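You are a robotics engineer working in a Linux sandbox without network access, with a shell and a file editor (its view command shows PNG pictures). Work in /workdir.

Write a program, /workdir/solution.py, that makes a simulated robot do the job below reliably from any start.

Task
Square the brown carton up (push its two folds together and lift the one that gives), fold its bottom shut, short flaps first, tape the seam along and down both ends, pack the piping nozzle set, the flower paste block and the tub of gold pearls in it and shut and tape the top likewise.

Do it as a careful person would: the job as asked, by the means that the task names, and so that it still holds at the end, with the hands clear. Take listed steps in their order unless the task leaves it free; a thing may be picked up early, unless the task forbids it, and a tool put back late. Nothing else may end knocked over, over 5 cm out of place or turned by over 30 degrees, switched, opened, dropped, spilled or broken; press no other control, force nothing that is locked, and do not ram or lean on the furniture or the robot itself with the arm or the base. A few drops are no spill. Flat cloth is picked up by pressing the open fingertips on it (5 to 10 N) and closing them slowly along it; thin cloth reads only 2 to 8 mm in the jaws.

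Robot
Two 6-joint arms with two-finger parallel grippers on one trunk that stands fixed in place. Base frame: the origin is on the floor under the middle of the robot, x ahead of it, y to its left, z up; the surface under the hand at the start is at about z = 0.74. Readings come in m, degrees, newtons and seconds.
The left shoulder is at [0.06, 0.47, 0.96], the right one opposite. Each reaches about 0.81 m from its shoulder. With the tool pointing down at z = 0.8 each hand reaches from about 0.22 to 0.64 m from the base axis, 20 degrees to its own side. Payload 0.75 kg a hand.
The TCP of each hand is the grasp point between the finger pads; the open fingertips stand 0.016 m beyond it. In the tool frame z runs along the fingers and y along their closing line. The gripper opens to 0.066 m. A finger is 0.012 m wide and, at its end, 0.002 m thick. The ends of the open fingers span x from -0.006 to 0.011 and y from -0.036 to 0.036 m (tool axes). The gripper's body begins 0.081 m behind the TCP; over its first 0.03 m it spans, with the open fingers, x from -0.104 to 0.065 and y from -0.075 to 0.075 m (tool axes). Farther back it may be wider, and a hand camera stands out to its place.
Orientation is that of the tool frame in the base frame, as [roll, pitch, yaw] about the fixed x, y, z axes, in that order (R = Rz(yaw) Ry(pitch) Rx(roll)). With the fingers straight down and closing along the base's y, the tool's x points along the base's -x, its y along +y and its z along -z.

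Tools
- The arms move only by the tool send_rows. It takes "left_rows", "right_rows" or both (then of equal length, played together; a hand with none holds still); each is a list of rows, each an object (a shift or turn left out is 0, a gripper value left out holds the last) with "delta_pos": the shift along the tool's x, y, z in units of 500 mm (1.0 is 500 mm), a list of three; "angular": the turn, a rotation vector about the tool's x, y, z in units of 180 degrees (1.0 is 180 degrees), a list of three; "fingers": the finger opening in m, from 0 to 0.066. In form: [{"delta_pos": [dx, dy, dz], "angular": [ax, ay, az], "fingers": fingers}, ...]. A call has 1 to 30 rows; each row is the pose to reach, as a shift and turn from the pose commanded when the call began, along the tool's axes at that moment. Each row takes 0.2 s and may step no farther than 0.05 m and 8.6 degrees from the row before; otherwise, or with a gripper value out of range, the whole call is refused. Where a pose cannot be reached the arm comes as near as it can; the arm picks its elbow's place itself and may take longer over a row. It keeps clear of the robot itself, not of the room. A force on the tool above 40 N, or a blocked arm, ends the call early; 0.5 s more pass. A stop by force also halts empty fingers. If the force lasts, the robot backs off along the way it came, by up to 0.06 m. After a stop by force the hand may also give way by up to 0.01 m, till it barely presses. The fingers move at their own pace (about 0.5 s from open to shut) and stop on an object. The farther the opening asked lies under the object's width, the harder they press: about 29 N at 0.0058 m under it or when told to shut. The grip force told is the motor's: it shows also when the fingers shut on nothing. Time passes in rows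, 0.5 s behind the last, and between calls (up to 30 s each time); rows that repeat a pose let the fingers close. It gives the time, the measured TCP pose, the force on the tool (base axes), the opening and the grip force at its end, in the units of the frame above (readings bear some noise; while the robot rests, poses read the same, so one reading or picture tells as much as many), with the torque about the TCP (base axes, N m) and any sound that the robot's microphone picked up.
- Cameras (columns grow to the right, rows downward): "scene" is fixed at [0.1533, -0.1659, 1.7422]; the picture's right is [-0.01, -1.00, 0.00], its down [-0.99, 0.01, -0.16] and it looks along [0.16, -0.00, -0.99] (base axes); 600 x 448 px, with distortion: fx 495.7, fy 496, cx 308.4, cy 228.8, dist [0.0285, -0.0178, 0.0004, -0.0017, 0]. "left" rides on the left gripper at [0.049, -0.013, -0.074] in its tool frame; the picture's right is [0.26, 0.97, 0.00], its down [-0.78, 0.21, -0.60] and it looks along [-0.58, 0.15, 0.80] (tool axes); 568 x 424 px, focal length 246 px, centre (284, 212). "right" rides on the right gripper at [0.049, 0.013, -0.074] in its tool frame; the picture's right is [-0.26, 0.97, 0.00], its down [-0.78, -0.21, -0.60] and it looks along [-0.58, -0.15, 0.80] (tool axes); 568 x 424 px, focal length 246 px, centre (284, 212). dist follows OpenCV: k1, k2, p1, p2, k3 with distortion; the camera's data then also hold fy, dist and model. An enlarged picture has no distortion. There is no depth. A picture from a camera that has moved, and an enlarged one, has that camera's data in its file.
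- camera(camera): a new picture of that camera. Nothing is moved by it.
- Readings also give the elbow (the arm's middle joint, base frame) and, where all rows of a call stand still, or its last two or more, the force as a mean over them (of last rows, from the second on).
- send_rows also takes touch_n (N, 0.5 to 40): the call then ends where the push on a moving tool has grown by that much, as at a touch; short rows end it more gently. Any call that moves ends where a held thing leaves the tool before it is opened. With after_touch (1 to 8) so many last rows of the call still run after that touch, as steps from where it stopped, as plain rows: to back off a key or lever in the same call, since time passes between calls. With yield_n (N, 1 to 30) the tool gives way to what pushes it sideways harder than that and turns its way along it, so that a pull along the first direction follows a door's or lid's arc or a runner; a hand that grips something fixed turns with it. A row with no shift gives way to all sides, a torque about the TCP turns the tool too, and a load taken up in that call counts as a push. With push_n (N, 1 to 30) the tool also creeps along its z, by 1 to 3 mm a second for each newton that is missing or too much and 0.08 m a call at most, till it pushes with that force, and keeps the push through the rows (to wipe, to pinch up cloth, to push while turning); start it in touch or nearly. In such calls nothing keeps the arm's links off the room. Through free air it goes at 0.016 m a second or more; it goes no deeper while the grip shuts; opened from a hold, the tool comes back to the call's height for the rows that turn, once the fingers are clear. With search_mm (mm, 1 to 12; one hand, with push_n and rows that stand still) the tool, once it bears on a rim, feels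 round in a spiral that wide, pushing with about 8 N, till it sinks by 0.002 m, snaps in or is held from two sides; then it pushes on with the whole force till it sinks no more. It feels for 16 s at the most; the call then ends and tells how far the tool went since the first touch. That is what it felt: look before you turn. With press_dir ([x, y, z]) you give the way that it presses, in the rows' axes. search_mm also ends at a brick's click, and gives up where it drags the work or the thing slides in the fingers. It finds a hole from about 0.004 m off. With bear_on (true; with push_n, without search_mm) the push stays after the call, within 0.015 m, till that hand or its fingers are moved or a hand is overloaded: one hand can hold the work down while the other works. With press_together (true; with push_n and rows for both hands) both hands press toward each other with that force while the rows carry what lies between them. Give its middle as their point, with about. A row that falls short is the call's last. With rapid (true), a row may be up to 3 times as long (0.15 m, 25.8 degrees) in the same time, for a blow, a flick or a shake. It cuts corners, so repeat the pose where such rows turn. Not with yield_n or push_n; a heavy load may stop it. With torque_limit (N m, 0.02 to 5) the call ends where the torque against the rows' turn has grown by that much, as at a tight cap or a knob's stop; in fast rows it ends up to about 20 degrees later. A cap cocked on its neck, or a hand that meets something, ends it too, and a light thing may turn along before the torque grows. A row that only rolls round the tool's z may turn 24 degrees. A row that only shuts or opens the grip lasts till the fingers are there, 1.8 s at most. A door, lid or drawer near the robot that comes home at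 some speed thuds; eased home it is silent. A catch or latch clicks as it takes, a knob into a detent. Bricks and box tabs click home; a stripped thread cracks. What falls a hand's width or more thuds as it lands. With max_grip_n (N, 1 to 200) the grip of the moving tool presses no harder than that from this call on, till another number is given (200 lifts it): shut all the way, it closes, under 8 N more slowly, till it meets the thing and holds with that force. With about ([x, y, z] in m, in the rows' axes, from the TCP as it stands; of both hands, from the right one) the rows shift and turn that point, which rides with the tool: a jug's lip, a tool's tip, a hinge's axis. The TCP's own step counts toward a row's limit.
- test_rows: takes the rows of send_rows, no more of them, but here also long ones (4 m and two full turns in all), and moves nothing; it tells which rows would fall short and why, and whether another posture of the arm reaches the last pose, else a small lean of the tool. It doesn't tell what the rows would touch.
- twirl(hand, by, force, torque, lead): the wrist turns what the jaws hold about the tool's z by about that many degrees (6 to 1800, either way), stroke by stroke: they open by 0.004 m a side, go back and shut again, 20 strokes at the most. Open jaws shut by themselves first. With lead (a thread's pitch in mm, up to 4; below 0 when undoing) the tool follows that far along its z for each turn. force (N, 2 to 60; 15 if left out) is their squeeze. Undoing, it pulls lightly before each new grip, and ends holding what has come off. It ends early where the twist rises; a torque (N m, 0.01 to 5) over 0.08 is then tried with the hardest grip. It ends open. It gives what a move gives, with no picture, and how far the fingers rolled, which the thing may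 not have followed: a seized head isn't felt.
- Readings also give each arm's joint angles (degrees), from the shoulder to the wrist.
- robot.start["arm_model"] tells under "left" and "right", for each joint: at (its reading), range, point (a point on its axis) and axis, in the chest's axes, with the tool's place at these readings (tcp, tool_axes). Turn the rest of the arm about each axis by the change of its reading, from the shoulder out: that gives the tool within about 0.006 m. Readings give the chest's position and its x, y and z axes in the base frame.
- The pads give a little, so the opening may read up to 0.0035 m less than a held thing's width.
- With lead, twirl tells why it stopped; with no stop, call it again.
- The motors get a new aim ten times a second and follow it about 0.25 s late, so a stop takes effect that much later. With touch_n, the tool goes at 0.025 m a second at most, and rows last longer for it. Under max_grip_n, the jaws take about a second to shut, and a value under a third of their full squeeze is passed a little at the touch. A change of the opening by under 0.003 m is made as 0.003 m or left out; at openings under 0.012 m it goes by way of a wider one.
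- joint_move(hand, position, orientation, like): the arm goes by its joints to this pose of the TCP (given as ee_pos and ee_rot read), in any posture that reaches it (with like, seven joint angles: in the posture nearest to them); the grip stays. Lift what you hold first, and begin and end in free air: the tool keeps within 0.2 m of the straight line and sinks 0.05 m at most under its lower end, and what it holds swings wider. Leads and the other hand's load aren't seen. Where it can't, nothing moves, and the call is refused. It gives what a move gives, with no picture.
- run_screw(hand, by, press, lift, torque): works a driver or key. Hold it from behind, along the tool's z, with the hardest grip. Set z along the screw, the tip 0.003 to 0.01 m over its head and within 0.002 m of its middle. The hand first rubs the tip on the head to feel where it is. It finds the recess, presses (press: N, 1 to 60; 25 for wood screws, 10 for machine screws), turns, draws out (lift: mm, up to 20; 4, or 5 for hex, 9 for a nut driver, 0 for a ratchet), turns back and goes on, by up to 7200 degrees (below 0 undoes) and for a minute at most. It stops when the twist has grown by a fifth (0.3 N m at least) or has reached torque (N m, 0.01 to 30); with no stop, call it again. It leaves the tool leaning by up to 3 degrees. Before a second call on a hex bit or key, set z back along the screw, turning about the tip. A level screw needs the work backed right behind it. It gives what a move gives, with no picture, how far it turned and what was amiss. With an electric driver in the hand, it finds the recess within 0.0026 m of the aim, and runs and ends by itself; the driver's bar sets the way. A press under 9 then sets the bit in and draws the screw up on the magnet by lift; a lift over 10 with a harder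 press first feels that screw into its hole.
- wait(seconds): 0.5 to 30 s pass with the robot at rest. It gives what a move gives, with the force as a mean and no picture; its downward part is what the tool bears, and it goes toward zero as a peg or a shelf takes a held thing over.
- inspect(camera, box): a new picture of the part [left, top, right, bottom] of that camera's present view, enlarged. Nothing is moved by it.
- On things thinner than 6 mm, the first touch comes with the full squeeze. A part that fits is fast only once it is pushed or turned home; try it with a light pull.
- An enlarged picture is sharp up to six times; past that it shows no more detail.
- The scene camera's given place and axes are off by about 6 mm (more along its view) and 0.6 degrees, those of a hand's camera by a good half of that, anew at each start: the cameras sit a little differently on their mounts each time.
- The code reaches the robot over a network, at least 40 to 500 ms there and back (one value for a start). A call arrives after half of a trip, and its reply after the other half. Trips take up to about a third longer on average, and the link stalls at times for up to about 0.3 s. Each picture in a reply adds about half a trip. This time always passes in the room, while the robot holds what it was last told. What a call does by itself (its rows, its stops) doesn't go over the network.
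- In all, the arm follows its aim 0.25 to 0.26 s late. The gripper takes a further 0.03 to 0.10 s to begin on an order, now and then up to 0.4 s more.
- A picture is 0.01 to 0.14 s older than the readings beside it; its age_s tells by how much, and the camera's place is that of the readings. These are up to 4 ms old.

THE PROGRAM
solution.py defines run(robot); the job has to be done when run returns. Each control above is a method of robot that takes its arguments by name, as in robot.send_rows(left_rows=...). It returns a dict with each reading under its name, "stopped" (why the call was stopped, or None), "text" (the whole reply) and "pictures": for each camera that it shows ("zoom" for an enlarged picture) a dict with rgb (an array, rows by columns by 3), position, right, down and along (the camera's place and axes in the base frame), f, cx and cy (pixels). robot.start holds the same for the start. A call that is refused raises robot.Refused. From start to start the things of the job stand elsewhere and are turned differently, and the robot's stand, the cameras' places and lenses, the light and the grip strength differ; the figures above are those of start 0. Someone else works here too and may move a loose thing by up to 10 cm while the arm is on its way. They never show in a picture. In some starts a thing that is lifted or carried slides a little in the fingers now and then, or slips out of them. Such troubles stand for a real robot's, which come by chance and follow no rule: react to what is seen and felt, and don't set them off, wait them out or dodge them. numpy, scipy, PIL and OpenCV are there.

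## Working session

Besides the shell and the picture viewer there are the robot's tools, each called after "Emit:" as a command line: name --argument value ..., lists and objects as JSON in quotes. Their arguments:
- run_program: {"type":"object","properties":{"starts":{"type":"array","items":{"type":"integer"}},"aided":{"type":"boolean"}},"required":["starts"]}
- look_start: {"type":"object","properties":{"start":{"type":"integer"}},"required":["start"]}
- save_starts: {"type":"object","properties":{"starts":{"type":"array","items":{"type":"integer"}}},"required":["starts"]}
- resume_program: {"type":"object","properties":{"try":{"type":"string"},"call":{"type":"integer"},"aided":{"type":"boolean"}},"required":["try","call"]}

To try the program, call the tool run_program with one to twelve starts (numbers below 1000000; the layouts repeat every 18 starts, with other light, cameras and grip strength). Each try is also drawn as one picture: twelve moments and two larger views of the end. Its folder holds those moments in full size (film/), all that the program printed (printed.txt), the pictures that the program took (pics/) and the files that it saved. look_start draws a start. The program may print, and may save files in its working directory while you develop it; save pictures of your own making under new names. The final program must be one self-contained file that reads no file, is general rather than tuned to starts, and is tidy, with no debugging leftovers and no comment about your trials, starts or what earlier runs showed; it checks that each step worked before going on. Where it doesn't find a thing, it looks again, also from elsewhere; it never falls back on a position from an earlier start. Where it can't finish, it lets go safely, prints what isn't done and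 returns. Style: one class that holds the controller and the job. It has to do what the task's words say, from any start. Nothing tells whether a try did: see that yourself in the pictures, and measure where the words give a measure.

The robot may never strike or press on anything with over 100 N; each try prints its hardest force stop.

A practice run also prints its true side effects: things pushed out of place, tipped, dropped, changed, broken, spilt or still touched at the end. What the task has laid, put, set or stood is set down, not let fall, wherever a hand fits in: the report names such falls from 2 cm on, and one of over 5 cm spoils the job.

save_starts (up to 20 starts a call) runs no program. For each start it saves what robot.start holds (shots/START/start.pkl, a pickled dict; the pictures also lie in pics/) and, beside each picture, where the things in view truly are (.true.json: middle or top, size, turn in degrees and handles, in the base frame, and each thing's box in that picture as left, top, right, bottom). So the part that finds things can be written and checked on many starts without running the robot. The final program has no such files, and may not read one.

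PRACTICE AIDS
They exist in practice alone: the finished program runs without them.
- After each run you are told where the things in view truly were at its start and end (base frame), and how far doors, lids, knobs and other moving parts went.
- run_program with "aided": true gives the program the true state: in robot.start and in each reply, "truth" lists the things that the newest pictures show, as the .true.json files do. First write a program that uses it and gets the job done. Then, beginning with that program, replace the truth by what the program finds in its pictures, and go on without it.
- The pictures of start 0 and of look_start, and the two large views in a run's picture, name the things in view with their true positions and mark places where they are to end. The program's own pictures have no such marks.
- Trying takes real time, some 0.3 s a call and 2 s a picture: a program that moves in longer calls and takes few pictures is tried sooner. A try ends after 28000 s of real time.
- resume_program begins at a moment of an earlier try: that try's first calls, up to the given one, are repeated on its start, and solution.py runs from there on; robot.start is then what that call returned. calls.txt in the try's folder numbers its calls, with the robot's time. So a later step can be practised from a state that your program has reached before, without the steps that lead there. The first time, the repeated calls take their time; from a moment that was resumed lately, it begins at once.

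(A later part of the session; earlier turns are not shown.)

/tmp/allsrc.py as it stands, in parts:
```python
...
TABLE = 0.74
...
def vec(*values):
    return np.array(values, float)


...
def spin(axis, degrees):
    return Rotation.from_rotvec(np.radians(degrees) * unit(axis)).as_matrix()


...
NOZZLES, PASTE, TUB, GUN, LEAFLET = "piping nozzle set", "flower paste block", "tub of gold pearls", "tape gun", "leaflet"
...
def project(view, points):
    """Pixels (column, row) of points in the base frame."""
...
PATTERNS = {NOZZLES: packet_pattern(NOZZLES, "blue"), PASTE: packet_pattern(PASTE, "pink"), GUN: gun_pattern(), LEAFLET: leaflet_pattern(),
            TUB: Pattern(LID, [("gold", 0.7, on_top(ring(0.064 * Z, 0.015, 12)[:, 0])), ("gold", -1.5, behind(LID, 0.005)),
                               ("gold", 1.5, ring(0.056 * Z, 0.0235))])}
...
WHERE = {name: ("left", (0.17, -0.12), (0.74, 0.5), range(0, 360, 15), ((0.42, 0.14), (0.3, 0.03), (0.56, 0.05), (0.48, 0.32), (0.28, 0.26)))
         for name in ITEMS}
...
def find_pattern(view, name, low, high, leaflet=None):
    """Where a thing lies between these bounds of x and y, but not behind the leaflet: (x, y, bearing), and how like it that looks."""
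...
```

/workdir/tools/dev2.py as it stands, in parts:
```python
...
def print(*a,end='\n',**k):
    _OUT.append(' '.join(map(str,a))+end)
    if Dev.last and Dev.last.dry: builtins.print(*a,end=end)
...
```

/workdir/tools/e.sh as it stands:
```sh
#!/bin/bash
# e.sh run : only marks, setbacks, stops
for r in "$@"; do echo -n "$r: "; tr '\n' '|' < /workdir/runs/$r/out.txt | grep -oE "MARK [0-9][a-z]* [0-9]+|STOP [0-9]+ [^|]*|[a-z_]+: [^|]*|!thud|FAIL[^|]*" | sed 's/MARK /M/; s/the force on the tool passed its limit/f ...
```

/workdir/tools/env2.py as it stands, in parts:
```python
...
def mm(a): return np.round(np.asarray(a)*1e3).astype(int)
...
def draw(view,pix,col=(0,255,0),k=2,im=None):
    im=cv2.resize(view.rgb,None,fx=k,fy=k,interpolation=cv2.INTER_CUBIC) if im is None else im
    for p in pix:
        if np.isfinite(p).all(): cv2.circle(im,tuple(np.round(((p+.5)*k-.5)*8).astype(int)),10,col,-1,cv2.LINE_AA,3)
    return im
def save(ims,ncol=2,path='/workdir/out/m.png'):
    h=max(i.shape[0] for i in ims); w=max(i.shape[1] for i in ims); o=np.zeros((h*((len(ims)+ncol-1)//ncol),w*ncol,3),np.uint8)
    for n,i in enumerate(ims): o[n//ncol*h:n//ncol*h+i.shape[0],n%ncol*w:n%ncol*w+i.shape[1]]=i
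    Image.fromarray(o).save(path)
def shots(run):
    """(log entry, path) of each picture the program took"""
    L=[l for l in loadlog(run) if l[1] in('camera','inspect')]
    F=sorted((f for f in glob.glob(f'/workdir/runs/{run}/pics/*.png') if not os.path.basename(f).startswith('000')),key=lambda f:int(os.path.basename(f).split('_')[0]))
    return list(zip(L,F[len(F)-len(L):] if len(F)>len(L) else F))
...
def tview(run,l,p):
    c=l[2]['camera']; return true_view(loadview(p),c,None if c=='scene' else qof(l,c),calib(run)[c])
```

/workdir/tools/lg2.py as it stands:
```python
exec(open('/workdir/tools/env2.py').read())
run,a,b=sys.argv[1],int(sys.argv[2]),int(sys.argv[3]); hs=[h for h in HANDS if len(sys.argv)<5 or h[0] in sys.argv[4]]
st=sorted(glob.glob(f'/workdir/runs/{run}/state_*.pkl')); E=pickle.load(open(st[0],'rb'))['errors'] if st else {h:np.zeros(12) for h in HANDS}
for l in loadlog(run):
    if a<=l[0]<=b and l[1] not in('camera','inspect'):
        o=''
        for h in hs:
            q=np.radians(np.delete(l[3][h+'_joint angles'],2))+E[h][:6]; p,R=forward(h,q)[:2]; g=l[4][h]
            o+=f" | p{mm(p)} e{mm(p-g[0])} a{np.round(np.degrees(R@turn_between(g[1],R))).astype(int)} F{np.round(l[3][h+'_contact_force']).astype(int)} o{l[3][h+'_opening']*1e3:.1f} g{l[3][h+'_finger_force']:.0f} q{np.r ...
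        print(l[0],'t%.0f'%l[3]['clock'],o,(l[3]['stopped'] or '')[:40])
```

Emit:
run_program --starts '[31,138,108,101,17,25,200,201]' --aided true

```text
start 31: the program ran to its end; ended at 153 s after 67 calls; force stops 0; side effects: none; picture: runs/072_start31/film.png
truly, at the start (base frame, m): brown carton middle [0.445, -0.201, 0.742], turned -116.0 degrees; piping nozzle set middle [0.354, 0.029, 0.76], turned -83.0 degrees; brown carton inside top [0.405, -0.181, 0.818], turned -116.0 degrees; flower paste block middle [0.439, 0.005, 0.757], turned -93.0 degrees; tub of gold pearls middle [0.525, 0.002, 0.772], turned -73.0 degrees; brown carton left bottom flap middle [0.382, -0.137, 0.748], turned to 0.0 degrees (shut 90.0, open 0.0); brown carton front bottom flap middle [0.365, -0.162, 0.742], turned to 0.0 degrees (shut 90.0, open 0.0); brown carton back wall middle [0.38, -0.336, 0.751], turned to 178.0 degrees (shut 90.0, open 0.0); brown carton back bottom flap middle [0.3, -0.297, 0.751], turned to 0.0 degrees (shut 90.0, open 0.0); brown carton right wall middle [0.367, -0.363, 0.744], turned to 2.0 degrees (shut 90.0, open 0.0); brown carton right bottom flap middle [0.29, -0.326, 0.744], turned to -0.0 degrees (shut 90.0, open 0.0); brown carton left wall middle [0.458, -0.174, 0.748], turned to 2.0 degrees (shut 90.0, open 0.0); brown carton back top flap middle [0.46, -0.374, 0.751], turned to 0.0 degrees (shut 90.0, open 0.0); brown carton right top flap middle [0.443, -0.4, 0.744], turned to -0.0 degrees (shut 90.0, open 0.0); brown carton front top flap middle [0.525, -0.239, 0.742], turned to 0.0 degrees (shut 90.0, open 0.0); brown carton left top flap middle [0.535, -0.21, 0.748], turned to 0.0 degrees (shut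 90.0, open 0.0)
truly, at the end (base frame, m): piping nozzle set middle [0.354, 0.029, 0.76], turned -83.0 degrees; brown carton inside top [0.405, -0.181, 0.818], turned -116.0 degrees; flower paste block middle [0.439, 0.005, 0.757], turned -93.0 degrees; tub of gold pearls middle [0.525, 0.002, 0.772], turned -73.0 degrees; red tape gun middle [0.43, -0.577, 0.769], turned 14.0 degrees; brown carton right wall middle [0.367, -0.363, 0.744], turned to 2.0 degrees (shut 90.0, open 0.0); brown carton right top flap middle [0.443, -0.4, 0.744], turned to -0.0 degrees (shut 90.0, open 0.0); brown carton back wall middle [0.38, -0.336, 0.751], turned to 178.0 degrees (shut 90.0, open 0.0); brown carton back top flap middle [0.46, -0.374, 0.751], turned to 0.0 degrees (shut 90.0, open 0.0); brown carton right bottom flap middle [0.29, -0.326, 0.744], turned to -0.0 degrees (shut 90.0, open 0.0); brown carton back bottom flap middle [0.3, -0.297, 0.751], turned to 0.0 degrees (shut 90.0, open 0.0)
truly, parts that move: brown carton left bottom flap turns from 90 (shut) to 0 (open) degrees: 0 at the start, 0 to 0 on the way, 0 at the end; brown carton front bottom flap turns from 90 (shut) to 0 (open) degrees: 0 at the start, 0 to 0 on the way, 0 at the end; brown carton back wall turns from 90 (shut) to 0 (open) degrees: 178 at the start, 178 to 178 on the way, 178 at the end; brown carton back bottom flap turns from 90 (shut) to 0 (open) degrees: 0 at the start, 0 to 0 on the way, 0 at the end; brown carton right wall turns from 90 (shut) to 0 (open) degrees: 2 at the start, 2 to 2 on the way, 2 at the end; brown carton right bottom flap turns from 90 (shut) to 0 (open) degrees: -0 at the start, -0 to -0 on the way, -0 at the end; brown carton left wall turns from 90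 (shut) to 0 (open) degrees: 2 at the start, 2 to 2 on the way, 2 at the end; brown carton back top flap turns from 90 (shut) to 0 (open) degrees: 0 at the start, 0 to 0 on the way, 0 at the end
FAIL Setback('the tape gun is not seen') ['attempt:1113', 'seek:2145', 'seek:1231', 'expect:2191', 'expect:1039']

start 138: the program ran to its end; ended at 119 s after 52 calls; force stops 0; side effects: none; picture: runs/072_start138/film.png
truly, at the start (base frame, m): brown carton middle [0.346, -0.027, 0.742], turned -103.0 degrees; piping nozzle set middle [0.243, 0.197, 0.76], turned -85.0 degrees; brown carton inside top [0.302, -0.017, 0.818], turned -103.0 degrees; flower paste block middle [0.334, 0.194, 0.757], turned -75.0 degrees; tub of gold pearls middle [0.435, 0.198, 0.772], turned -106.0 degrees; brown carton back wall middle [0.312, -0.173, 0.751], turned to 178.0 degrees (shut 90.0, open 0.0); brown carton back top flap middle [0.398, -0.193, 0.751], turned to 0.0 degrees (shut 90.0, open 0.0); brown carton back bottom flap middle [0.225, -0.153, 0.751], turned to 0.0 degrees (shut 90.0, open 0.0); brown carton left wall middle [0.352, 0.002, 0.748], turned to 2.0 degrees (shut 90.0, open 0.0); brown carton front top flap middle [0.432, -0.047, 0.742], turned to 0.0 degrees (shut 90.0, open 0.0); brown carton left top flap middle [0.435, -0.017, 0.748], turned to 0.0 degrees (shut 90.0, open 0.0); brown carton front bottom flap middle [0.259, -0.007, 0.742], turned to 0.0 degrees (shut 90.0, open 0.0); brown carton left bottom flap middle [0.27, 0.021, 0.748], turned to 0.0 degrees (shut 90.0, open 0.0); carton leaflet middle [0.63, -0.135, 0.873], turned -91.0 degrees; red tape gun middle [0.349, -0.373, 0.769], turned 22.0 degrees
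truly, at the end (base frame, m): brown carton middle [0.346, -0.027, 0.742], turned -103.0 degrees; piping nozzle set middle [0.243, 0.197, 0.76], turned -85.0 degrees; brown carton inside top [0.302, -0.017, 0.818], turned -103.0 degrees; flower paste block middle [0.334, 0.194, 0.757], turned -75.0 degrees; tub of gold pearls middle [0.435, 0.198, 0.772], turned -106.0 degrees; red tape gun middle [0.349, -0.373, 0.769], turned 22.0 degrees
truly, parts that move: brown carton back wall turns from 90 (shut) to 0 (open) degrees: 178 at the start, 178 to 178 on the way, 178 at the end; brown carton back top flap turns from 90 (shut) to 0 (open) degrees: 0 at the start, 0 to 0 on the way, 0 at the end; brown carton back bottom flap turns from 90 (shut) to 0 (open) degrees: 0 at the start, 0 to 0 on the way, 0 at the end; brown carton left wall turns from 90 (shut) to 0 (open) degrees: 2 at the start, 2 to 2 on the way, 2 at the end; brown carton front top flap turns from 90 (shut) to 0 (open) degrees: 0 at the start, 0 to 0 on the way, 0 at the end; brown carton left top flap turns from 90 (shut) to 0 (open) degrees: 0 at the start, 0 to 0 on the way, 0 at the end; brown carton front bottom flap turns from 90 (shut) to 0 (open) degrees: 0 at the start, 0 to 0 on the way, 0 at the end; brown carton left bottom flap turns from 90 (shut) to 0 (open) degrees: 0 at the start, 0 to 0 on the way, 0 at the end
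FAIL Setback('the tape gun is not seen') ['attempt:1113', 'seek:2145', 'seek:1231', 'expect:2191', 'expect:1039']

start 108: the program ran to its end; ended at 200 s after 96 calls; force stops 0; side effects: none; picture: runs/072_start108/film.png
truly, at the start (base frame, m): brown carton middle [0.32, -0.15, 0.742], turned -90.0 degrees; piping nozzle set middle [0.276, 0.102, 0.76], turned 77.0 degrees; brown carton inside top [0.275, -0.15, 0.818], turned -90.0 degrees; flower paste block middle [0.35, 0.075, 0.757], turned -90.0 degrees; tub of gold pearls middle [0.445, 0.055, 0.772], turned -90.0 degrees; brown carton left wall middle [0.32, -0.12, 0.748], turned to 2.0 degrees (shut 90.0, open 0.0); brown carton left top flap middle [0.405, -0.12, 0.748], turned to 0.0 degrees (shut 90.0, open 0.0); brown carton left bottom flap middle [0.235, -0.12, 0.748], turned to 0.0 degrees (shut 90.0, open 0.0); brown carton front top flap middle [0.409, -0.15, 0.742], turned to 0.0 degrees (shut 90.0, open 0.0); brown carton back wall middle [0.32, -0.3, 0.751], turned to 178.0 degrees (shut 90.0, open 0.0); brown carton back top flap middle [0.409, -0.3, 0.751], turned to 0.0 degrees (shut 90.0, open 0.0); brown carton front bottom flap middle [0.231, -0.15, 0.742], turned to 0.0 degrees (shut 90.0, open 0.0); brown carton right wall middle [0.32, -0.33, 0.744], turned to 2.0 degrees (shut 90.0, open 0.0); brown carton right top flap middle [0.405, -0.33, 0.744], turned to -0.0 degrees (shut 90.0, open 0.0); brown carton back bottom flap middle [0.231, -0.3, 0.751], turned to 0.0 degrees (shut 90.0, open 0.0); brown carton right bottom flap middle [0.235, -0.33, 0.744], turned to -0.0 degrees (shut 90.0, open 0.0)
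truly, at the end (base frame, m): brown carton middle [0.32, -0.15, 0.742], turned -90.0 degrees; brown carton inside top [0.275, -0.15, 0.818], turned -90.0 degrees; flower paste block middle [0.35, 0.075, 0.757], turned -90.0 degrees; tub of gold pearls middle [0.445, 0.055, 0.772], turned -90.0 degrees; brown carton left top flap middle [0.405, -0.12, 0.748], turned to 0.0 degrees (shut 90.0, open 0.0); brown carton left wall middle [0.32, -0.12, 0.748], turned to 2.0 degrees (shut 90.0, open 0.0); red tape gun middle [0.345, -0.545, 0.769], turned 10.0 degrees; brown carton front top flap middle [0.409, -0.15, 0.742], turned to 0.0 degrees (shut 90.0, open 0.0); brown carton left bottom flap middle [0.235, -0.12, 0.748], turned to 0.0 degrees (shut 90.0, open 0.0); brown carton front bottom flap middle [0.231, -0.15, 0.742], turned to 0.0 degrees (shut 90.0, open 0.0)
truly, parts that move: brown carton left wall turns from 90 (shut) to 0 (open) degrees: 2 at the start, 2 to 2 on the way, 2 at the end; brown carton left top flap turns from 90 (shut) to 0 (open) degrees: 0 at the start, 0 to 0 on the way, 0 at the end; brown carton left bottom flap turns from 90 (shut) to 0 (open) degrees: 0 at the start, 0 to 0 on the way, 0 at the end; brown carton front top flap turns from 90 (shut) to 0 (open) degrees: 0 at the start, 0 to 0 on the way, 0 at the end; brown carton back wall turns from 90 (shut) to 0 (open) degrees: 178 at the start, 178 to 178 on the way, 178 at the end; brown carton back top flap turns from 90 (shut) to 0 (open) degrees: 0 at the start, 0 to 0 on the way, 0 at the end; brown carton front bottom flap turns from 90 (shut) to 0 (open) degrees: 0 at the start, 0 to 0 on the way, 0 at the end; brown carton right wall turns from 90 (shut) to 0 (open)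 degrees: 2 at the start, 2 to 2 on the way, 2 at the end
FAIL Setback('the tub of gold pearls is not seen') ['attempt:1113', 'seek:2145', 'seek:1231', 'expect:2191', 'expect:1039']

start 101: the program ran to its end; ended at 1006 s after 486 calls; force stops 0; side effects: kit pearls was dropped, not set down; tub of gold pearls was let fall 8 cm into its place; picture: runs/072_start101/film.png
truly, at the start (base frame, m): brown carton middle [0.32, -0.1, 0.742], turned -90.0 degrees; piping nozzle set middle [0.239, 0.066, 0.76], turned -116.0 degrees; flower paste block middle [0.366, 0.084, 0.757], turned 67.0 degrees; tub of gold pearls middle [0.445, 0.105, 0.772], turned -90.0 degrees; brown carton back top flap middle [0.409, -0.25, 0.751], turned to 0.0 degrees (shut 90.0, open 0.0); brown carton front top flap middle [0.409, -0.1, 0.742], turned to 0.0 degrees (shut 90.0, open 0.0); brown carton back wall middle [0.32, -0.25, 0.751], turned to 178.0 degrees (shut 90.0, open 0.0); brown carton left top flap middle [0.405, -0.07, 0.748], turned to 0.0 degrees (shut 90.0, open 0.0); brown carton left wall middle [0.32, -0.07, 0.748], turned to 2.0 degrees (shut 90.0, open 0.0); brown carton right top flap middle [0.405, -0.28, 0.744], turned to -0.0 degrees (shut 90.0, open 0.0); brown carton right wall middle [0.32, -0.28, 0.744], turned to 2.0 degrees (shut 90.0, open 0.0); brown carton back bottom flap middle [0.231, -0.25, 0.751], turned to 0.0 degrees (shut 90.0, open 0.0); brown carton left bottom flap middle [0.235, -0.07, 0.748], turned to 0.0 degrees (shut 90.0, open 0.0); carton leaflet middle [0.64, -0.175, 0.873], turned -90.0 degrees; brown carton right bottom flap middle [0.235, -0.28, 0.744], turned to -0.0 degrees (shut 90.0, open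 0.0); red tape gun middle [0.345, -0.495, 0.769], turned 10.0 degrees
truly, at the end (base frame, m): brown carton middle [0.278, 0.0, 0.792], turned 138.0 degrees; tub of gold pearls middle [0.571, 0.249, 0.764], turned -89.0 degrees; brown carton back wall middle [0.384, 0.111, 0.792], turned to 87.6 degrees (shut 90.0, open 0.0); brown carton back top flap middle [0.39, 0.117, 0.88], turned to -13.5 degrees (shut 90.0, open 0.0); brown carton back bottom flap middle [0.359, 0.082, 0.742], turned to 90.1 degrees (shut 90.0, open 0.0); brown carton front top flap middle [0.272, -0.007, 0.88], turned to -13.4 degrees (shut 90.0, open 0.0); brown carton left wall middle [0.411, -0.016, 0.792], turned to 92.4 degrees (shut 90.0, open 0.0); brown carton right wall middle [0.251, 0.126, 0.792], turned to 92.4 degrees (shut 90.0, open 0.0); brown carton right top flap middle [0.251, 0.126, 0.877], turned to 0.0 degrees (shut 90.0, open 0.0); carton leaflet middle [0.64, -0.175, 0.873], turned -90.0 degrees; red tape gun middle [0.425, -0.507, 0.769], turned 20.0 degrees
truly, parts that move: brown carton back top flap turns from 90 (shut) to 0 (open) degrees: 0 at the start, -28.4 to 1.7 on the way, -13.5 at the end; brown carton front top flap turns from 90 (shut) to 0 (open) degrees: 0 at the start, -28.1 to 2.6 on the way, -13.4 at the end; brown carton back wall turns from 90 (shut) to 0 (open) degrees: 178 at the start, 45 to 178 on the way, 87.6 at the end; brown carton left top flap turns from 90 (shut) to 0 (open) degrees: 0 at the start, 0 to 0 on the way, -0 at the end; brown carton left wall turns from 90 (shut) to 0 (open) degrees: 2 at the start, 2 to 135 on the way, 92.4 at the end; brown carton right top flap turns from 90 (shut) to 0 (open) degrees: -0 at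 the start, -0 to -0 on the way, 0 at the end; brown carton right wall turns from 90 (shut) to 0 (open) degrees: 2 at the start, 2 to 135 on the way, 92.4 at the end; brown carton back bottom flap turns from 90 (shut) to 0 (open) degrees: 0 at the start, -26.2 to 90.3 on the way, 90.1 at the end
FAIL Setback('the tub of gold pearls is not in the jaws') ['pick:1270', 'check_item:1259', 'check_grip:1042', 'expect:2191', 'expect:1039']

start 17: the program ran to its end; ended at 1112 s after 599 calls; force stops 0; side effects: none; picture: runs/072_start17/film.png
truly, at the start (base frame, m): brown carton middle [0.32, -0.1, 0.742], turned -90.0 degrees; piping nozzle set middle [0.23, 0.092, 0.76], turned -169.0 degrees; brown carton inside top [0.275, -0.1, 0.818], turned -90.0 degrees; flower paste block middle [0.35, 0.125, 0.757], turned -90.0 degrees; tub of gold pearls middle [0.445, 0.105, 0.772], turned -90.0 degrees; red tape gun middle [0.345, -0.495, 0.769], turned 10.0 degrees; brown carton left wall middle [0.32, -0.07, 0.748], turned to 2.0 degrees (shut 90.0, open 0.0); brown carton left top flap middle [0.405, -0.07, 0.748], turned to 0.0 degrees (shut 90.0, open 0.0); brown carton left bottom flap middle [0.235, -0.07, 0.748], turned to 0.0 degrees (shut 90.0, open 0.0); brown carton right top flap middle [0.405, -0.28, 0.744], turned to -0.0 degrees (shut 90.0, open 0.0); brown carton front top flap middle [0.409, -0.1, 0.742], turned to 0.0 degrees (shut 90.0, open 0.0); brown carton back top flap middle [0.409, -0.25, 0.751], turned to 0.0 degrees (shut 90.0, open 0.0); brown carton front bottom flap middle [0.231, -0.1, 0.742], turned to 0.0 degrees (shut 90.0, open 0.0); brown carton back wall middle [0.32, -0.25, 0.751], turned to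 178.0 degrees (shut 90.0, open 0.0); brown carton back bottom flap middle [0.231, -0.25, 0.751], turned to 0.0 degrees (shut 90.0, open 0.0); carton leaflet middle [0.64, -0.175, 0.873], turned -90.0 degrees
truly, at the end (base frame, m): brown carton middle [0.278, -0.208, 0.792], turned 137.0 degrees; red tape gun middle [0.348, -0.494, 0.769], turned 9.0 degrees
truly, parts that move: brown carton left wall turns from 90 (shut) to 0 (open) degrees: 2 at the start, 2 to 135 on the way, 92.2 at the end; brown carton left top flap turns from 90 (shut) to 0 (open) degrees: 0 at the start, 0 to 138.9 on the way, 90 at the end; brown carton left bottom flap turns from 90 (shut) to 0 (open) degrees: 0 at the start, -0.4 to 138.2 on the way, 89.7 at the end; brown carton right top flap turns from 90 (shut) to 0 (open) degrees: -0 at the start, -0 to 132.2 on the way, 90 at the end; brown carton front top flap turns from 90 (shut) to 0 (open) degrees: 0 at the start, -27.9 to 90.3 on the way, 90.1 at the end; brown carton back top flap turns from 90 (shut) to 0 (open) degrees: 0 at the start, -27.2 to 90.3 on the way, 90.3 at the end; brown carton front bottom flap turns from 90 (shut) to 0 (open) degrees: 0 at the start, -3.1 to 90.4 on the way, 90 at the end; brown carton back wall turns from 90 (shut) to 0 (open) degrees: 178 at the start, 45 to 178 on the way, 87.8 at the end

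start 25: the program ran to its end; ended at 1306 s after 712 calls; force stops 0; side effects: none; picture: runs/072_start25/film.png
truly, at the start (base frame, m): piping nozzle set middle [0.406, 0.011, 0.76], turned 168.0 degrees; brown carton inside top [0.471, -0.192, 0.818], turned -124.0 degrees; flower paste block middle [0.519, 0.045, 0.757], turned -83.0 degrees; tub of gold pearls middle [0.6, 0.086, 0.772], turned -97.0 degrees; brown carton back bottom flap middle [0.349, -0.291, 0.751], turned to 0.0 degrees (shut 90.0, open 0.0); brown carton back wall middle [0.423, -0.341, 0.751], turned to 178.0 degrees (shut 90.0, open 0.0); brown carton front bottom flap middle [0.434, -0.167, 0.742], turned to 0.0 degrees (shut 90.0, open 0.0); brown carton left bottom flap middle [0.454, -0.144, 0.748], turned to 0.0 degrees (shut 90.0, open 0.0); brown carton left wall middle [0.524, -0.192, 0.748], turned to 2.0 degrees (shut 90.0, open 0.0); brown carton back top flap middle [0.496, -0.391, 0.751], turned to 0.0 degrees (shut 90.0, open 0.0); brown carton front top flap middle [0.581, -0.267, 0.742], turned to 0.0 degrees (shut 90.0, open 0.0); brown carton left top flap middle [0.594, -0.24, 0.748], turned to 0.0 degrees (shut 90.0, open 0.0)
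truly, at the end (base frame, m): brown carton middle [0.31, -0.209, 0.792], turned 138.0 degrees
truly, parts that move: brown carton back bottom flap turns from 90 (shut) to 0 (open) degrees: 0 at the start, -26.1 to 90.4 on the way, 90 at the end; brown carton back wall turns from 90 (shut) to 0 (open) degrees: 178 at the start, 45 to 178 on the way, 88 at the end; brown carton front bottom flap turns from 90 (shut) to 0 (open) degrees: 0 at the start, -5.1 to 90.3 on the way, 90 at the end; brown carton left bottom flap turns from 90 (shut) to 0 (open) degrees: 0 at the start, -0.3 to 142.9 on the way, 89.7 at the end; brown carton left wall turns from 90 (shut) to 0 (open) degrees: 2 at the start, 2 to 135 on the way, 92 at the end; brown carton back top flap turns from 90 (shut) to 0 (open) degrees: 0 at the start, -28.1 to 90.3 on the way, 90.3 at the end; brown carton front top flap turns from 90 (shut) to 0 (open) degrees: 0 at the start, -27.5 to 90.3 on the way, 90.2 at the end; brown carton left top flap turns from 90 (shut) to 0 (open) degrees: 0 at the start, 0 to 138.8 on the way, 90 at the end

start 200: the program ran to its end; ended at 1282 s after 615 calls; force stops 0; side effects: none; picture: runs/072_start200/film.png
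truly, at the start (base frame, m): piping nozzle set middle [0.297, 0.088, 0.76], turned -96.0 degrees; brown carton inside top [0.372, -0.161, 0.818], turned -121.0 degrees; flower paste block middle [0.41, 0.108, 0.757], turned 78.0 degrees; tub of gold pearls middle [0.509, 0.083, 0.772], turned -73.0 degrees; brown carton back top flap middle [0.41, -0.358, 0.751], turned to 0.0 degrees (shut 90.0, open 0.0); brown carton back wall middle [0.334, -0.312, 0.751], turned to 178.0 degrees (shut 90.0, open 0.0); brown carton front top flap middle [0.487, -0.229, 0.742], turned to 0.0 degrees (shut 90.0, open 0.0); brown carton left top flap middle [0.499, -0.201, 0.748], turned to 0.0 degrees (shut 90.0, open 0.0); brown carton left wall middle [0.426, -0.158, 0.748], turned to 2.0 degrees (shut 90.0, open 0.0); brown carton back bottom flap middle [0.258, -0.267, 0.751], turned to 0.0 degrees (shut 90.0, open 0.0); red tape gun middle [0.406, -0.515, 0.769], turned 4.0 degrees; brown carton front bottom flap middle [0.334, -0.138, 0.742], turned to 0.0 degrees (shut 90.0, open 0.0); brown carton left bottom flap middle [0.353, -0.114, 0.748], turned to 0.0 degrees (shut 90.0, open 0.0); carton leaflet middle [0.704, -0.187, 0.873], turned -99.0 degrees
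truly, at the end (base frame, m): brown carton middle [0.311, -0.205, 0.792], turned 139.0 degrees; red tape gun middle [0.406, -0.515, 0.769], turned 3.0 degrees
truly, parts that move: brown carton back top flap turns from 90 (shut) to 0 (open) degrees: 0 at the start, -28 to 90.3 on the way, 90.3 at the end; brown carton back wall turns from 90 (shut) to 0 (open) degrees: 178 at the start, 45 to 178 on the way, 87.9 at the end; brown carton front top flap turns from 90 (shut) to 0 (open) degrees: 0 at the start, -28.6 to 90.3 on the way, 90.1 at the end; brown carton left top flap turns from 90 (shut) to 0 (open) degrees: 0 at the start, 0 to 138.8 on the way, 90 at the end; brown carton left wall turns from 90 (shut) to 0 (open) degrees: 2 at the start, 2 to 135 on the way, 92.1 at the end; brown carton back bottom flap turns from 90 (shut) to 0 (open) degrees: 0 at the start, -26.3 to 90.3 on the way, 90 at the end; brown carton front bottom flap turns from 90 (shut) to 0 (open) degrees: 0 at the start, -4.7 to 90.4 on the way, 90 at the end; brown carton left bottom flap turns from 90 (shut) to 0 (open) degrees: 0 at the start, -0.1 to 145.1 on the way, 89.7 at the end

start 201: the program ran to its end; ended at 1207 s after 613 calls; force stops 0; side effects: none; picture: runs/072_start201/film.png
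truly, at the start (base frame, m): brown carton middle [0.396, -0.13, 0.742], turned -75.0 degrees; piping nozzle set middle [0.32, 0.071, 0.76], turned -23.0 degrees; brown carton inside top [0.353, -0.142, 0.818], turned -75.0 degrees; flower paste block middle [0.437, 0.096, 0.757], turned -63.0 degrees; tub of gold pearls middle [0.553, 0.106, 0.772], turned -63.0 degrees; brown carton back bottom flap middle [0.351, -0.298, 0.751], turned to 0.0 degrees (shut 90.0, open 0.0); brown carton back wall middle [0.436, -0.275, 0.751], turned to 178.0 degrees (shut 90.0, open 0.0); brown carton front bottom flap middle [0.311, -0.154, 0.742], turned to 0.0 degrees (shut 90.0, open 0.0); brown carton left bottom flap middle [0.306, -0.124, 0.748], turned to 0.0 degrees (shut 90.0, open 0.0); brown carton left wall middle [0.388, -0.101, 0.748], turned to 2.0 degrees (shut 90.0, open 0.0); brown carton back top flap middle [0.522, -0.251, 0.751], turned to 0.0 degrees (shut 90.0, open 0.0); brown carton front top flap middle [0.482, -0.107, 0.742], turned to 0.0 degrees (shut 90.0, open 0.0); brown carton left top flap middle [0.47, -0.079, 0.748], turned to 0.0 degrees (shut 90.0, open 0.0); red tape gun middle [0.427, -0.45, 0.769], turned 13.0 degrees; carton leaflet middle [0.724, -0.183, 0.873], turned -89.0 degrees
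truly, at the end (base frame, m): brown carton middle [0.308, -0.204, 0.792], turned 139.0 degrees
truly, parts that move: brown carton back bottom flap turns from 90 (shut) to 0 (open) degrees: 0 at the start, -26.4 to 90.3 on the way, 90 at the end; brown carton back wall turns from 90 (shut) to 0 (open) degrees: 178 at the start, 45 to 178 on the way, 87.8 at the end; brown carton front bottom flap turns from 90 (shut) to 0 (open) degrees: 0 at the start, -1.5 to 90.3 on the way, 90 at the end; brown carton left bottom flap turns from 90 (shut) to 0 (open) degrees: 0 at the start, -0.3 to 135.6 on the way, 89.7 at the end; brown carton left wall turns from 90 (shut) to 0 (open) degrees: 2 at the start, 2 to 135 on the way, 92.2 at the end; brown carton back top flap turns from 90 (shut) to 0 (open) degrees: 0 at the start, -28.7 to 90.3 on the way, 90.3 at the end; brown carton front top flap turns from 90 (shut) to 0 (open) degrees: 0 at the start, -28.7 to 90.3 on the way, 90.2 at the end; brown carton left top flap turns from 90 (shut) to 0 (open) degrees: 0 at the start, 0 to 138.7 on the way, 90 at the end
```

```bash
cd /workdir; for s in 31 138 108; do echo "== $s"; cut -c1-220 runs/072_start$s/out.txt; done; echo == 101; sed -n '1,/MARK 2 /p' runs/072_start101/out.txt | cut -c1-220; sed -n '/MARK 4 /,$p' runs/072_start101/out.txt | cut -c1-220; tools/e.sh 072_start17 072_start25 072_start200 072_start201 072_start101 2>/dev/null | cut -c1-300
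```

```text
== 31
vh0.43 vh0.68 vh0.43 vh0.71 34 cal [ 1.  5. -0.]
37 seek leaf [1 9 0] 1.6
50 seek tape [5 5 0] 1.1
seek: the tape gun is not seen
67 seek tape [5 5 0] 1.1
seek: the tape gun is not seen
FAIL Setback('the tape gun is not seen') ['attempt:1113', 'seek:2145', 'seek:1231', 'expect:2191', 'expect:1039']
== 138
vh0.66 vh0.67 28 cal [-8.  0. -1.]
30 seek leaf [-9  4  1] 1.7
39 seek tape [286 -64 -51] 0.3
seek: the tape gun is not seen
52 seek tape [290 -34 -41] 0.4
seek: the tape gun is not seen
FAIL Setback('the tape gun is not seen') ['attempt:1113', 'seek:2145', 'seek:1231', 'expect:2191', 'expect:1039']
== 108
vh0.61 vh0.61 28 cal [ 2. -9. -2.]
32 seek leaf [ -4 -15  -2] 1.7
37 seek tape [-9 -9 -2] 1.6
43 seek pipi [ 9 -7 -1] 1.8
55 seek flow [  7 -13  -1] 1.5
73 seek tub  [-2 -5  0] 0.5
seek: the tub of gold pearls is not seen
96 seek tub  [-4 -2  0] 0.5
seek: the tub of gold pearls is not seen
FAIL Setback('the tub of gold pearls is not seen') ['attempt:1113', 'seek:2145', 'seek:1231', 'expect:2191', 'expect:1039']
== 101
vh0.69 vh0.70 28 cal [-3. -1. -0.]
30 seek leaf [-4  0  0] 1.6
35 seek tape [-5 -1  0] 1.5
39 seek pipi [-2  0  1] 2.2
41 seek flow [-2  1  0] 2.3
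45 seek tub  [-4  0  0] 2.0
49 hover flow [-2  0  0] 2.6
60 hover pipi [-2 -1  0] 2.9
72 hover tub  [-4  1  0] 1.0
85 hover tape [-8 -2  0] 1.7
MARK 1 90 t200
vh0.94 94 tube [318. -99.  90.   2.] err [-2.  1.  0.  0.] s0.94
100 felt 8 7 vh0.97 113 felt 9 12 1.5/7.2 -0.2/11.1 -0.3/9.2 0.4/8.1 0.2/9.4 0.4/8.9 1.4/8.0 124 13 sh 34.4 t 0 y -90.0 c [ 320 -100  742]  d 16 Le[-1 -3  2] Re[2 1 1]
127 perch 4.8 sh 108.8 t 2 y -93.0 c [336 -52 746]  d  Le[13  8  0] Re[10 -5  3]
132 bent sh 135.0 t 0 y -92.0 c [330 -37 742]  d  Le[-1  1 -1] Re[ 4 -3  7]
vh0.99 137 tube [323. -43.  88.  92.] err [-2.  2.  0. -0.] s0.99
MARK 1tube 137 t296
vh0.87 148 box [334 -82] g47 err [-2  1  0] 0.4 sh89/87 [ 0  0 -5  0] s0.87 BB-7
MARK 2 148 t327
MARK 4 379 t763
vh0.89 383 box [344   0] g89 err [1 2 2] 0.3 sh87/92 [0 0 0 0] s0.89 BB90 RB90
vh0.76 394 box [329  55] g48 err [-1 -1  2] -0.2 sh88/92 [-14   0 -14   0] s0.76 BT-14 FB90 FT-13 LB90
vh0.63 398 box [329  55] g48 err [-1 -1  2] -0.5 sh89/92 [-14   0 -14   0] s0.63 BT-14 FB90 FT-13 LB90
400 hover pipi [-4  2  0] 2.6
vh0.66 414 box [328  54] g48 err [-3 -1  2] -0.5 sh89/92 [-14   0 -14   0] s0.66 BT-14 FB90 FT-13 LB90
416 hover flow [ -2 -21   2] 1.2
420 seek flow [-4  0  0] 2.7
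423 hover flow [-4  0  1] 2.5
vh0.74 437 box [329  54] g48 err [-2 -2  2] -0.4 sh89/92 [-14   0 -14   0] s0.74 BT-14 FB90 FT-13 LB90
439 hover tub  [-4  1  0] 1.8
  STOP 443 row 6 (left hand): the held thing left the tool; the comman
pack: stopped in row 6 (left hand): the held thing left the tool
tie l vh0.68 453 box [328  54] g48 err [-3 -1  2] -0.4 sh90/92 [-14   0 -14   0] s0.68 BT-14 FB90 FT-13 LB90
455 hover tub  [-10  16   0] 1.3
458 hover tub  [-4 24  0] 1.2
pack: the tub of gold pearls is not in the jaws
vh0.69 469 box [330  54] g48 err [-1 -1  2] -0.7 sh89/92 [-14   0 -14   0] s0.69 BT-14 FB90 FT-13 LB90
471 hover tub  [-3 25  0] 1.2
pack: the tub of gold pearls is not in the jaws
vh0.88 482 box [330  55] g48 err [-1 -1  2] -0.2 sh88/92 [-14   0 -14   0] s0.88 BT-14 FB90 FT-13 LB90
484 hover tub  [-3 25  0] 1.2
pack: the tub of gold pearls is not in the jaws
FAIL Setback('the tub of gold pearls is not in the jaws') ['pick:1270', 'check_item:1259', 'check_grip:1042', 'expect:2191', 'expect:1039']
072_start17: M1 82|M1tube 127|M2 137|M2shut 228|M3 321|M4 343|M5 399|M5shut 490|M6 584|M7 598|
072_start25: M1 71|M1tube 116|M2 126|M2shut 221|M3 313|M4 339|M5 396|M5shut 492|tape_seam: the tape does not cover the seam and both ends|M6 699|M7 711|
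072_start200: park: the flower paste block is not in the jaws|STOP 82 row 1 (left hand): the held thing left the tool; the comman|park: (left hand): the held thing left the tool|M1 109|M1tube 153|M2 163|M2shut 252|M3 341|M4 363|M5 419|M5shut 511|M6 603|M7 614|
072_start201: STOP 64 row 8 (left hand): the held thing left the tool; the comman|park: (left hand): the held thing left the tool|M1 98|M1tube 143|M2 153|M2shut 242|M3 337|M4 359|M5 413|M5shut 506|M6 600|M7 612|
072_start101: M1 90|M1tube 137|M2 148|M2shut 253|M3 353|M4 379|STOP 443 row 6 (left hand): the held thing left the tool; the comman|pack: (left hand): the held thing left the tool|pack: the tub of gold pearls is not in the jaws|pack: the tub of gold pearls is not in the jaws|pack: the tub of gold pe
```

```bash
cd /workdir; grep -H "left the tool\|not in the jaws\|has slid" runs/0[5-7]*/out.txt | grep -v "^.*: *STOP" | cut -c6-150 | awk -F: '{k=$1 $2 $3; if(!(k in s)){s[k]=1; print}}' | head -40; for a in "072_start101 438 446" "072_start201 58 67" "072_start200 36 48" "072_start200 76 85"; do echo == $a; python3 tools/lg2.py $a l 2>/dev/null | cut -c1-160; done; sed -n '1,/MARK 1 /p' runs/072_start200/out.txt | cut -c1-150;  sed -n '1,/MARK 1 /p' runs/072_start201/out.txt | cut -c1-150
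```

```text
057_start0/out.txt:park: the piping nozzle set is not in the jaws
057_start0/out.txt:park: the tub of gold pearls is not in the jaws
057_start0/out.txt:FAIL Setback('the tub of gold pearls is not in the jaws') ['pick:1113', 'check_item:1102', 'check_grip:932', 'expect:1890', 'e
058_start0/out.txt:pack: stopped in row 5 (left hand): the held thing left the tool
058_start8/out.txt:carry_open: the flap is not in the jaws
058_start8/out.txt:FAIL Setback('the flap is not in the jaws') ['pinch:1416', 'check_pinch:1399', 'check_grip:975', 'expect:1988', 'expect:972']
059_start2/out.txt:park: the piping nozzle set is not in the jaws
061_start1/out.txt:park: the tub of gold pearls is not in the jaws
061_start14/out.txt:tape_seam: the tape gun's handle is not in the jaws
061_start17/out.txt:park: stopped in row 5 (left hand): the held thing left the tool
062_start1/out.txt:square_up: the flap is not in the jaws
062_start1/out.txt:FAIL Setback('the flap is not in the jaws') ['stand_up:1412', 'check_pinch:1449', 'check_grip:1009', 'expect:2098', 'expect:10
062_start17/out.txt:park: stopped in row 5 (left hand): the held thing left the tool
062_start21/out.txt:park: stopped in row 5 (left hand): the held thing left the tool
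062_start25/out.txt:park: the tub of gold pearls is not in the jaws
062_start26/out.txt:pack: the piping nozzle set is not in the jaws
062_start4/out.txt:shut: the flap is not in the jaws
062_start4/out.txt:FAIL Setback('the flap is not in the jaws') ['pinch:1466', 'check_pinch:1449', 'check_grip:1009', 'expect:2098', 'expect:1006'
062_start5/out.txt:park: the piping nozzle set is not in the jaws
072_start101/out.txt:pack: stopped in row 6 (left hand): the held thing left the tool
072_start101/out.txt:pack: the tub of gold pearls is not in the jaws
072_start101/out.txt:FAIL Setback('the tub of gold pearls is not in the jaws') ['pick:1270', 'check_item:1259', 'check_grip:1042', 'expect:2191',
072_start200/out.txt:park: the flower paste block is not in the jaws
072_start200/out.txt:park: stopped in row 1 (left hand): the held thing left the tool
072_start201/out.txt:park: stopped in row 8 (left hand): the held thing left the tool
== 072_start101 438 446
438 t910  | p[504 268 878] e[-1 -1  0] a[0 0 0] F[-6  3  1] o65.5 g0 q[ 16  28  88  24  60 -86] 
440 t912  | p[504 252 801] e[-1  1 -1] a[0 0 0] F[ 2 -1  2] o65.5 g0 q[ 18  37  90  28  50 -89] 
441 t914  | p[505 251 801] e[ 0  0 -1] a[0 0 0] F[2 1 6] o46.6 g33 q[ 18  37  90  28  50 -89] 
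442 t915  | p[505 251 821] e[ 0  0 -1] a[0 0 0] F[ 0  0 -4] o46.6 g33 q[ 18  35  89  27  52 -88] 
443 t917  | p[505 250 934] e[  0  -2 -68] a[0 0 0] F[ 3 -1  1] o0.0 g26 q[ 18  25  82  23  68 -80] stopped in row 6 (left hand): the held t
444 t918  | p[506 249 943] e[1 0 9] a[ 0 -1  0] F[ 0  0 -4] o0.0 g26 q[ 18  24  82  23  68 -80] 
445 t920  | p[506 249 952] e[1 0 9] a[ 0 -1  0] F[ 0 -2 -5] o65.9 g0 q[ 18  23  81  23  68 -80] 
446 t920  | p[506 266 989] e[1 2 9] a[ 0 -1  0] F[ 1  0 -4] o65.9 g0 q[ 16  21  78  22  74 -80] 
== 072_start201 58 67
58 t134  | p[547 126 876] e[ 0  0 -1] a[0 0 0] F[-8  4  0] o65.9 g0 q[ 30  41  67  18  53 -45] 
60 t138  | p[554 107 801] e[-1  1 -1] a[0 0 0] F[1 0 2] o65.9 g0 q[ 33  49  66  16  43 -37] 
61 t139  | p[554 107 800] e[-1  1 -2] a[0 0 0] F[-2  2  5] o46.4 g33 q[ 33  49  66  16  43 -37] 
62 t141  | p[556 106 822] e[1 0 0] a[0 0 0] F[ 0  0 -5] o46.4 g33 q[ 33  47  65  15  46 -35] 
63 t143  | p[554 105 881] e[-1 -1 -1] a[0 0 0] F[ 0 -1 -5] o46.4 g33 q[ 33  43  62  14  53 -33] 
64 t146  | p[512 241 884] e[ 7 -9  2] a[0 0 2] F[-1  0  1] o0.0 g26 q[ 18  29  86  27  59 -83] stopped in row 8 (left hand): the held t
65 t147  | p[512 241 889] e[0 0 5] a[0 0 0] F[ 3 -1 -3] o0.0 g27 q[ 18  29  86  27  59 -83] 
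66 t148  | p[512 239 895] e[ 1 -1  6] a[-1 -1  0] F[ 5 -2 -4] o65.9 g0 q[ 18  28  86  28  59 -83] 
67 t150  | p[514 257 934] e[3 0 8] a[-1 -1  0] F[ 1 -1 -4] o65.9 g0 q[ 16  24  84  26  64 -82] 
== 072_start200 36 48
36 t92  | p[405 109 851] e[-2  0 -1] a[0 0 0] F[-4  6  1] o66.0 g0 q[ 46  36  77   0  67 -56] 
37 t94  | p[409 108 852] e[ 1 -1  0] a[0 0 0] F[-5  6  0] o66.0 g0 q[ 46  36  77   0  67 -56] 
39 t97  | p[409 108 771] e[ 1  1 -1] a[0 0 0] F[ 1 -1  3] o66.0 g0 q[ 46  44  79   0  57 -55] 
40 t99  | p[409 109 771] e[ 1  1 -1] a[0 0 1] F[-1  1  1] o0.0 g26 q[ 46  44  79   0  57 -55] 
41 t100  | p[408 110 769] e[ 0  1 -2] a[0 0 0] F[-4  4  2] o0.0 g25 q[ 46  44  79   0  57 -54] 
42 t102  | p[407 111 766] e[-1  2 -3] a[1 0 0] F[-4  5  2] o65.8 g0 q[ 46  45  79   0  58 -54] 
43 t103  | p[410 108 811] e[ 2 -1  2] a[0 0 0] F[ 1 -2 -4] o65.8 g0 q[ 46  40  78   0  62 -54] 
44 t106  | p[ 410  110 1029] e[ 2  1 -1] a[0 0 0] F[-7  6 -3] o65.8 g0 q[ 46  31  51   0  99 -54] 
45 t110  | p[ 271  499 1080] e[ 1 -1  0] a[0 0 0] F[2 0 2] o65.8 g0 q[ -8 -28 113   0  95  -8] 
46 t114  | p[406 105 852] e[-2 -2  0] a[0 0 0] F[-4  5  1] o65.8 g0 q[ 46  36  76   0  68 -55] 
47 t115  | p[408 108 850] e[ 0  1 -2] a[0 0 0] F[ 3 -4  0] o65.8 g0 q[ 46  36  76   0  67 -56] 
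== 072_start200 76 85
76 t173  | p[508 106 877] e[-3 -1  0] a[0 0 0] F[-5  3  0] o66.0 g0 q[ 32  43  63  25  65 -73] 
77 t174  | p[512 107 877] e[1 1 0] a[0 0 0] F[-8  4  0] o66.0 g0 q[ 31  43  62  25  66 -73] 
79 t178  | p[510  84 800] e[ 2  3 -2] a[0 0 0] F[-1  1  2] o66.0 g0 q[ 34  50  64  25  54 -69] 
80 t180  | p[510  83 800] e[ 3  2 -2] a[0 0 1] F[-2  1  4] o46.8 g33 q[ 34  50  64  26  54 -69] 
81 t182  | p[512  82 824] e[4 1 2] a[0 0 1] F[ 1  0 -4] o47.8 g1 q[ 34  49  63  25  57 -67] 
82 t183  | p[511  82 829] e[  4   0 -53] a[0 0 0] F[0 1 1] o0.0 g26 q[ 34  48  63  25  57 -67] stopped in row 1 (left hand): the held t
83 t184  | p[517  79 842] e[ 5 -3 13] a[-1 -1  0] F[ 1 -1 -5] o0.0 g26 q[ 34  48  61  25  58 -67] 
84 t186  | p[521  76 856] e[ 4 -3 14] a[-1 -1  0] F[ 4 -3 -3] o65.8 g0 q[ 34  47  60  25  58 -67] 
85 t187  | p[520  97 887] e[ 4  1 10] a[-1 -1  1] F[ 7 -5 -2] o65.8 g0 q[ 32  42  63  25  61 -67] 
25 cal [-2.  1.  0.]
26 seek leaf [-2  6 -1] 1.8
28 seek tape [0 3 0] 2.5
30 seek pipi [-1  2  0] 3.3
32 seek flow [-2  1  0] 2.9
34 seek tub  [0 3 0] 2.5
38 hover flow [-2 -1  0] 2.8
park: the flower paste block is not in the jaws
48 hover flow [ -5 -17  -3] 1.5
52 seek flow [-2  2  0] 3.0
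55 hover flow [-2 -1  1] 2.8
66 hover pipi [-1  1  1] 2.9
78 hover tub  [-1 -2  0] 2.3
  STOP 82 row 1 (left hand): the held thing left the tool; the comman
park: stopped in row 1 (left hand): the held thing left the tool
tie l 91 hover tub  [-1 -2  0] 2.2
tie r 104 hover tape [-3  2  1] 1.8
MARK 1 109 t237
25 cal [ 2. -1.  1.]
26 seek leaf [2 1 0] 1.7
28 seek tape [ 4 -1  0] 2.0
30 seek pipi [2 0 0] 3.0
32 seek flow [ 1 -1  1] 2.4
34 seek tub  [3 1 0] 2.7
37 hover flow [ 1  0 -1] 2.6
48 hover pipi [1 0 0] 2.9
59 hover tub  [2 0 0] 2.0
  STOP 64 row 8 (left hand): the held thing left the tool; the comman
park: stopped in row 8 (left hand): the held thing left the tool
tie l 73 hover tub  [ -25 -181    0] 0.4
77 seek tub  [1 0 0] 2.7
80 hover tub  [ 2 -1  0] 0.8
tie r 93 hover tape [ 0 -2  0] 1.6
MARK 1 98 t210
```

```bash
cd /workdir; cat > /tmp/a.py <<'E'
import warnings; warnings.simplefilter('ignore')
exec(open('/workdir/tools/env2.py').read())
ims=[]
for run,n,a,b in(('072_start31',GUN,38,51),('072_start138',GUN,31,40),('072_start108',TUB,56,74)):
    k=0
    for l,f in shots(run):
        if a<=l[0]<=b:
            v=tview(run,l,f); p,q=find_pattern(v,n,*WHERE[n][1:3]); print(run,l[0],mm(p[:2]),round(p[2]),'%.2f'%q)
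            if k<(3 if n==TUB else 2) or n==TUB and l[0]==73:
                P=PATTERNS[n]; ims.append(draw(v,project(v,vec(*p[:2],TABLE)+P.edges[::2,0]@spin(Z,p[2]).T),k=1,im=v.rgb.copy()))
            k+=1
save([cv2.resize(i,None,fx=.8,fy=.8) for i in ims],4)
E
python3 /tmp/a.py
```

```text
072_start31 40 [ 466 -553] 14 1.60
072_start31 42 [ 468 -554] 14 1.13
072_start31 44 [ 463 -551] 14 1.79
072_start31 46 [ 468 -554] 14 1.14
072_start31 48 [ 469 -555] 13 0.80
072_start31 50 [ 468 -554] 14 1.11
072_start138 33 [ 374 -347] 26 0.99
072_start138 35 [ 372 -348] 25 1.17
072_start138 37 [ 371 -347] 25 0.60
072_start138 39 [ 665 -414] -29 0.30
072_start108 57 [453  39] -12 0.86
072_start108 59 [441  54] -6 0.53
072_start108 61 [452  41] -14 1.56
072_start108 63 [443  50] -8 0.51
072_start108 65 [446  56] 4 0.57
072_start108 67 [453  40] -4 2.05
072_start108 69 [441  54] -8 0.56
072_start108 71 [456  40] -7 1.82
072_start108 73 [443  50] -8 0.49
```

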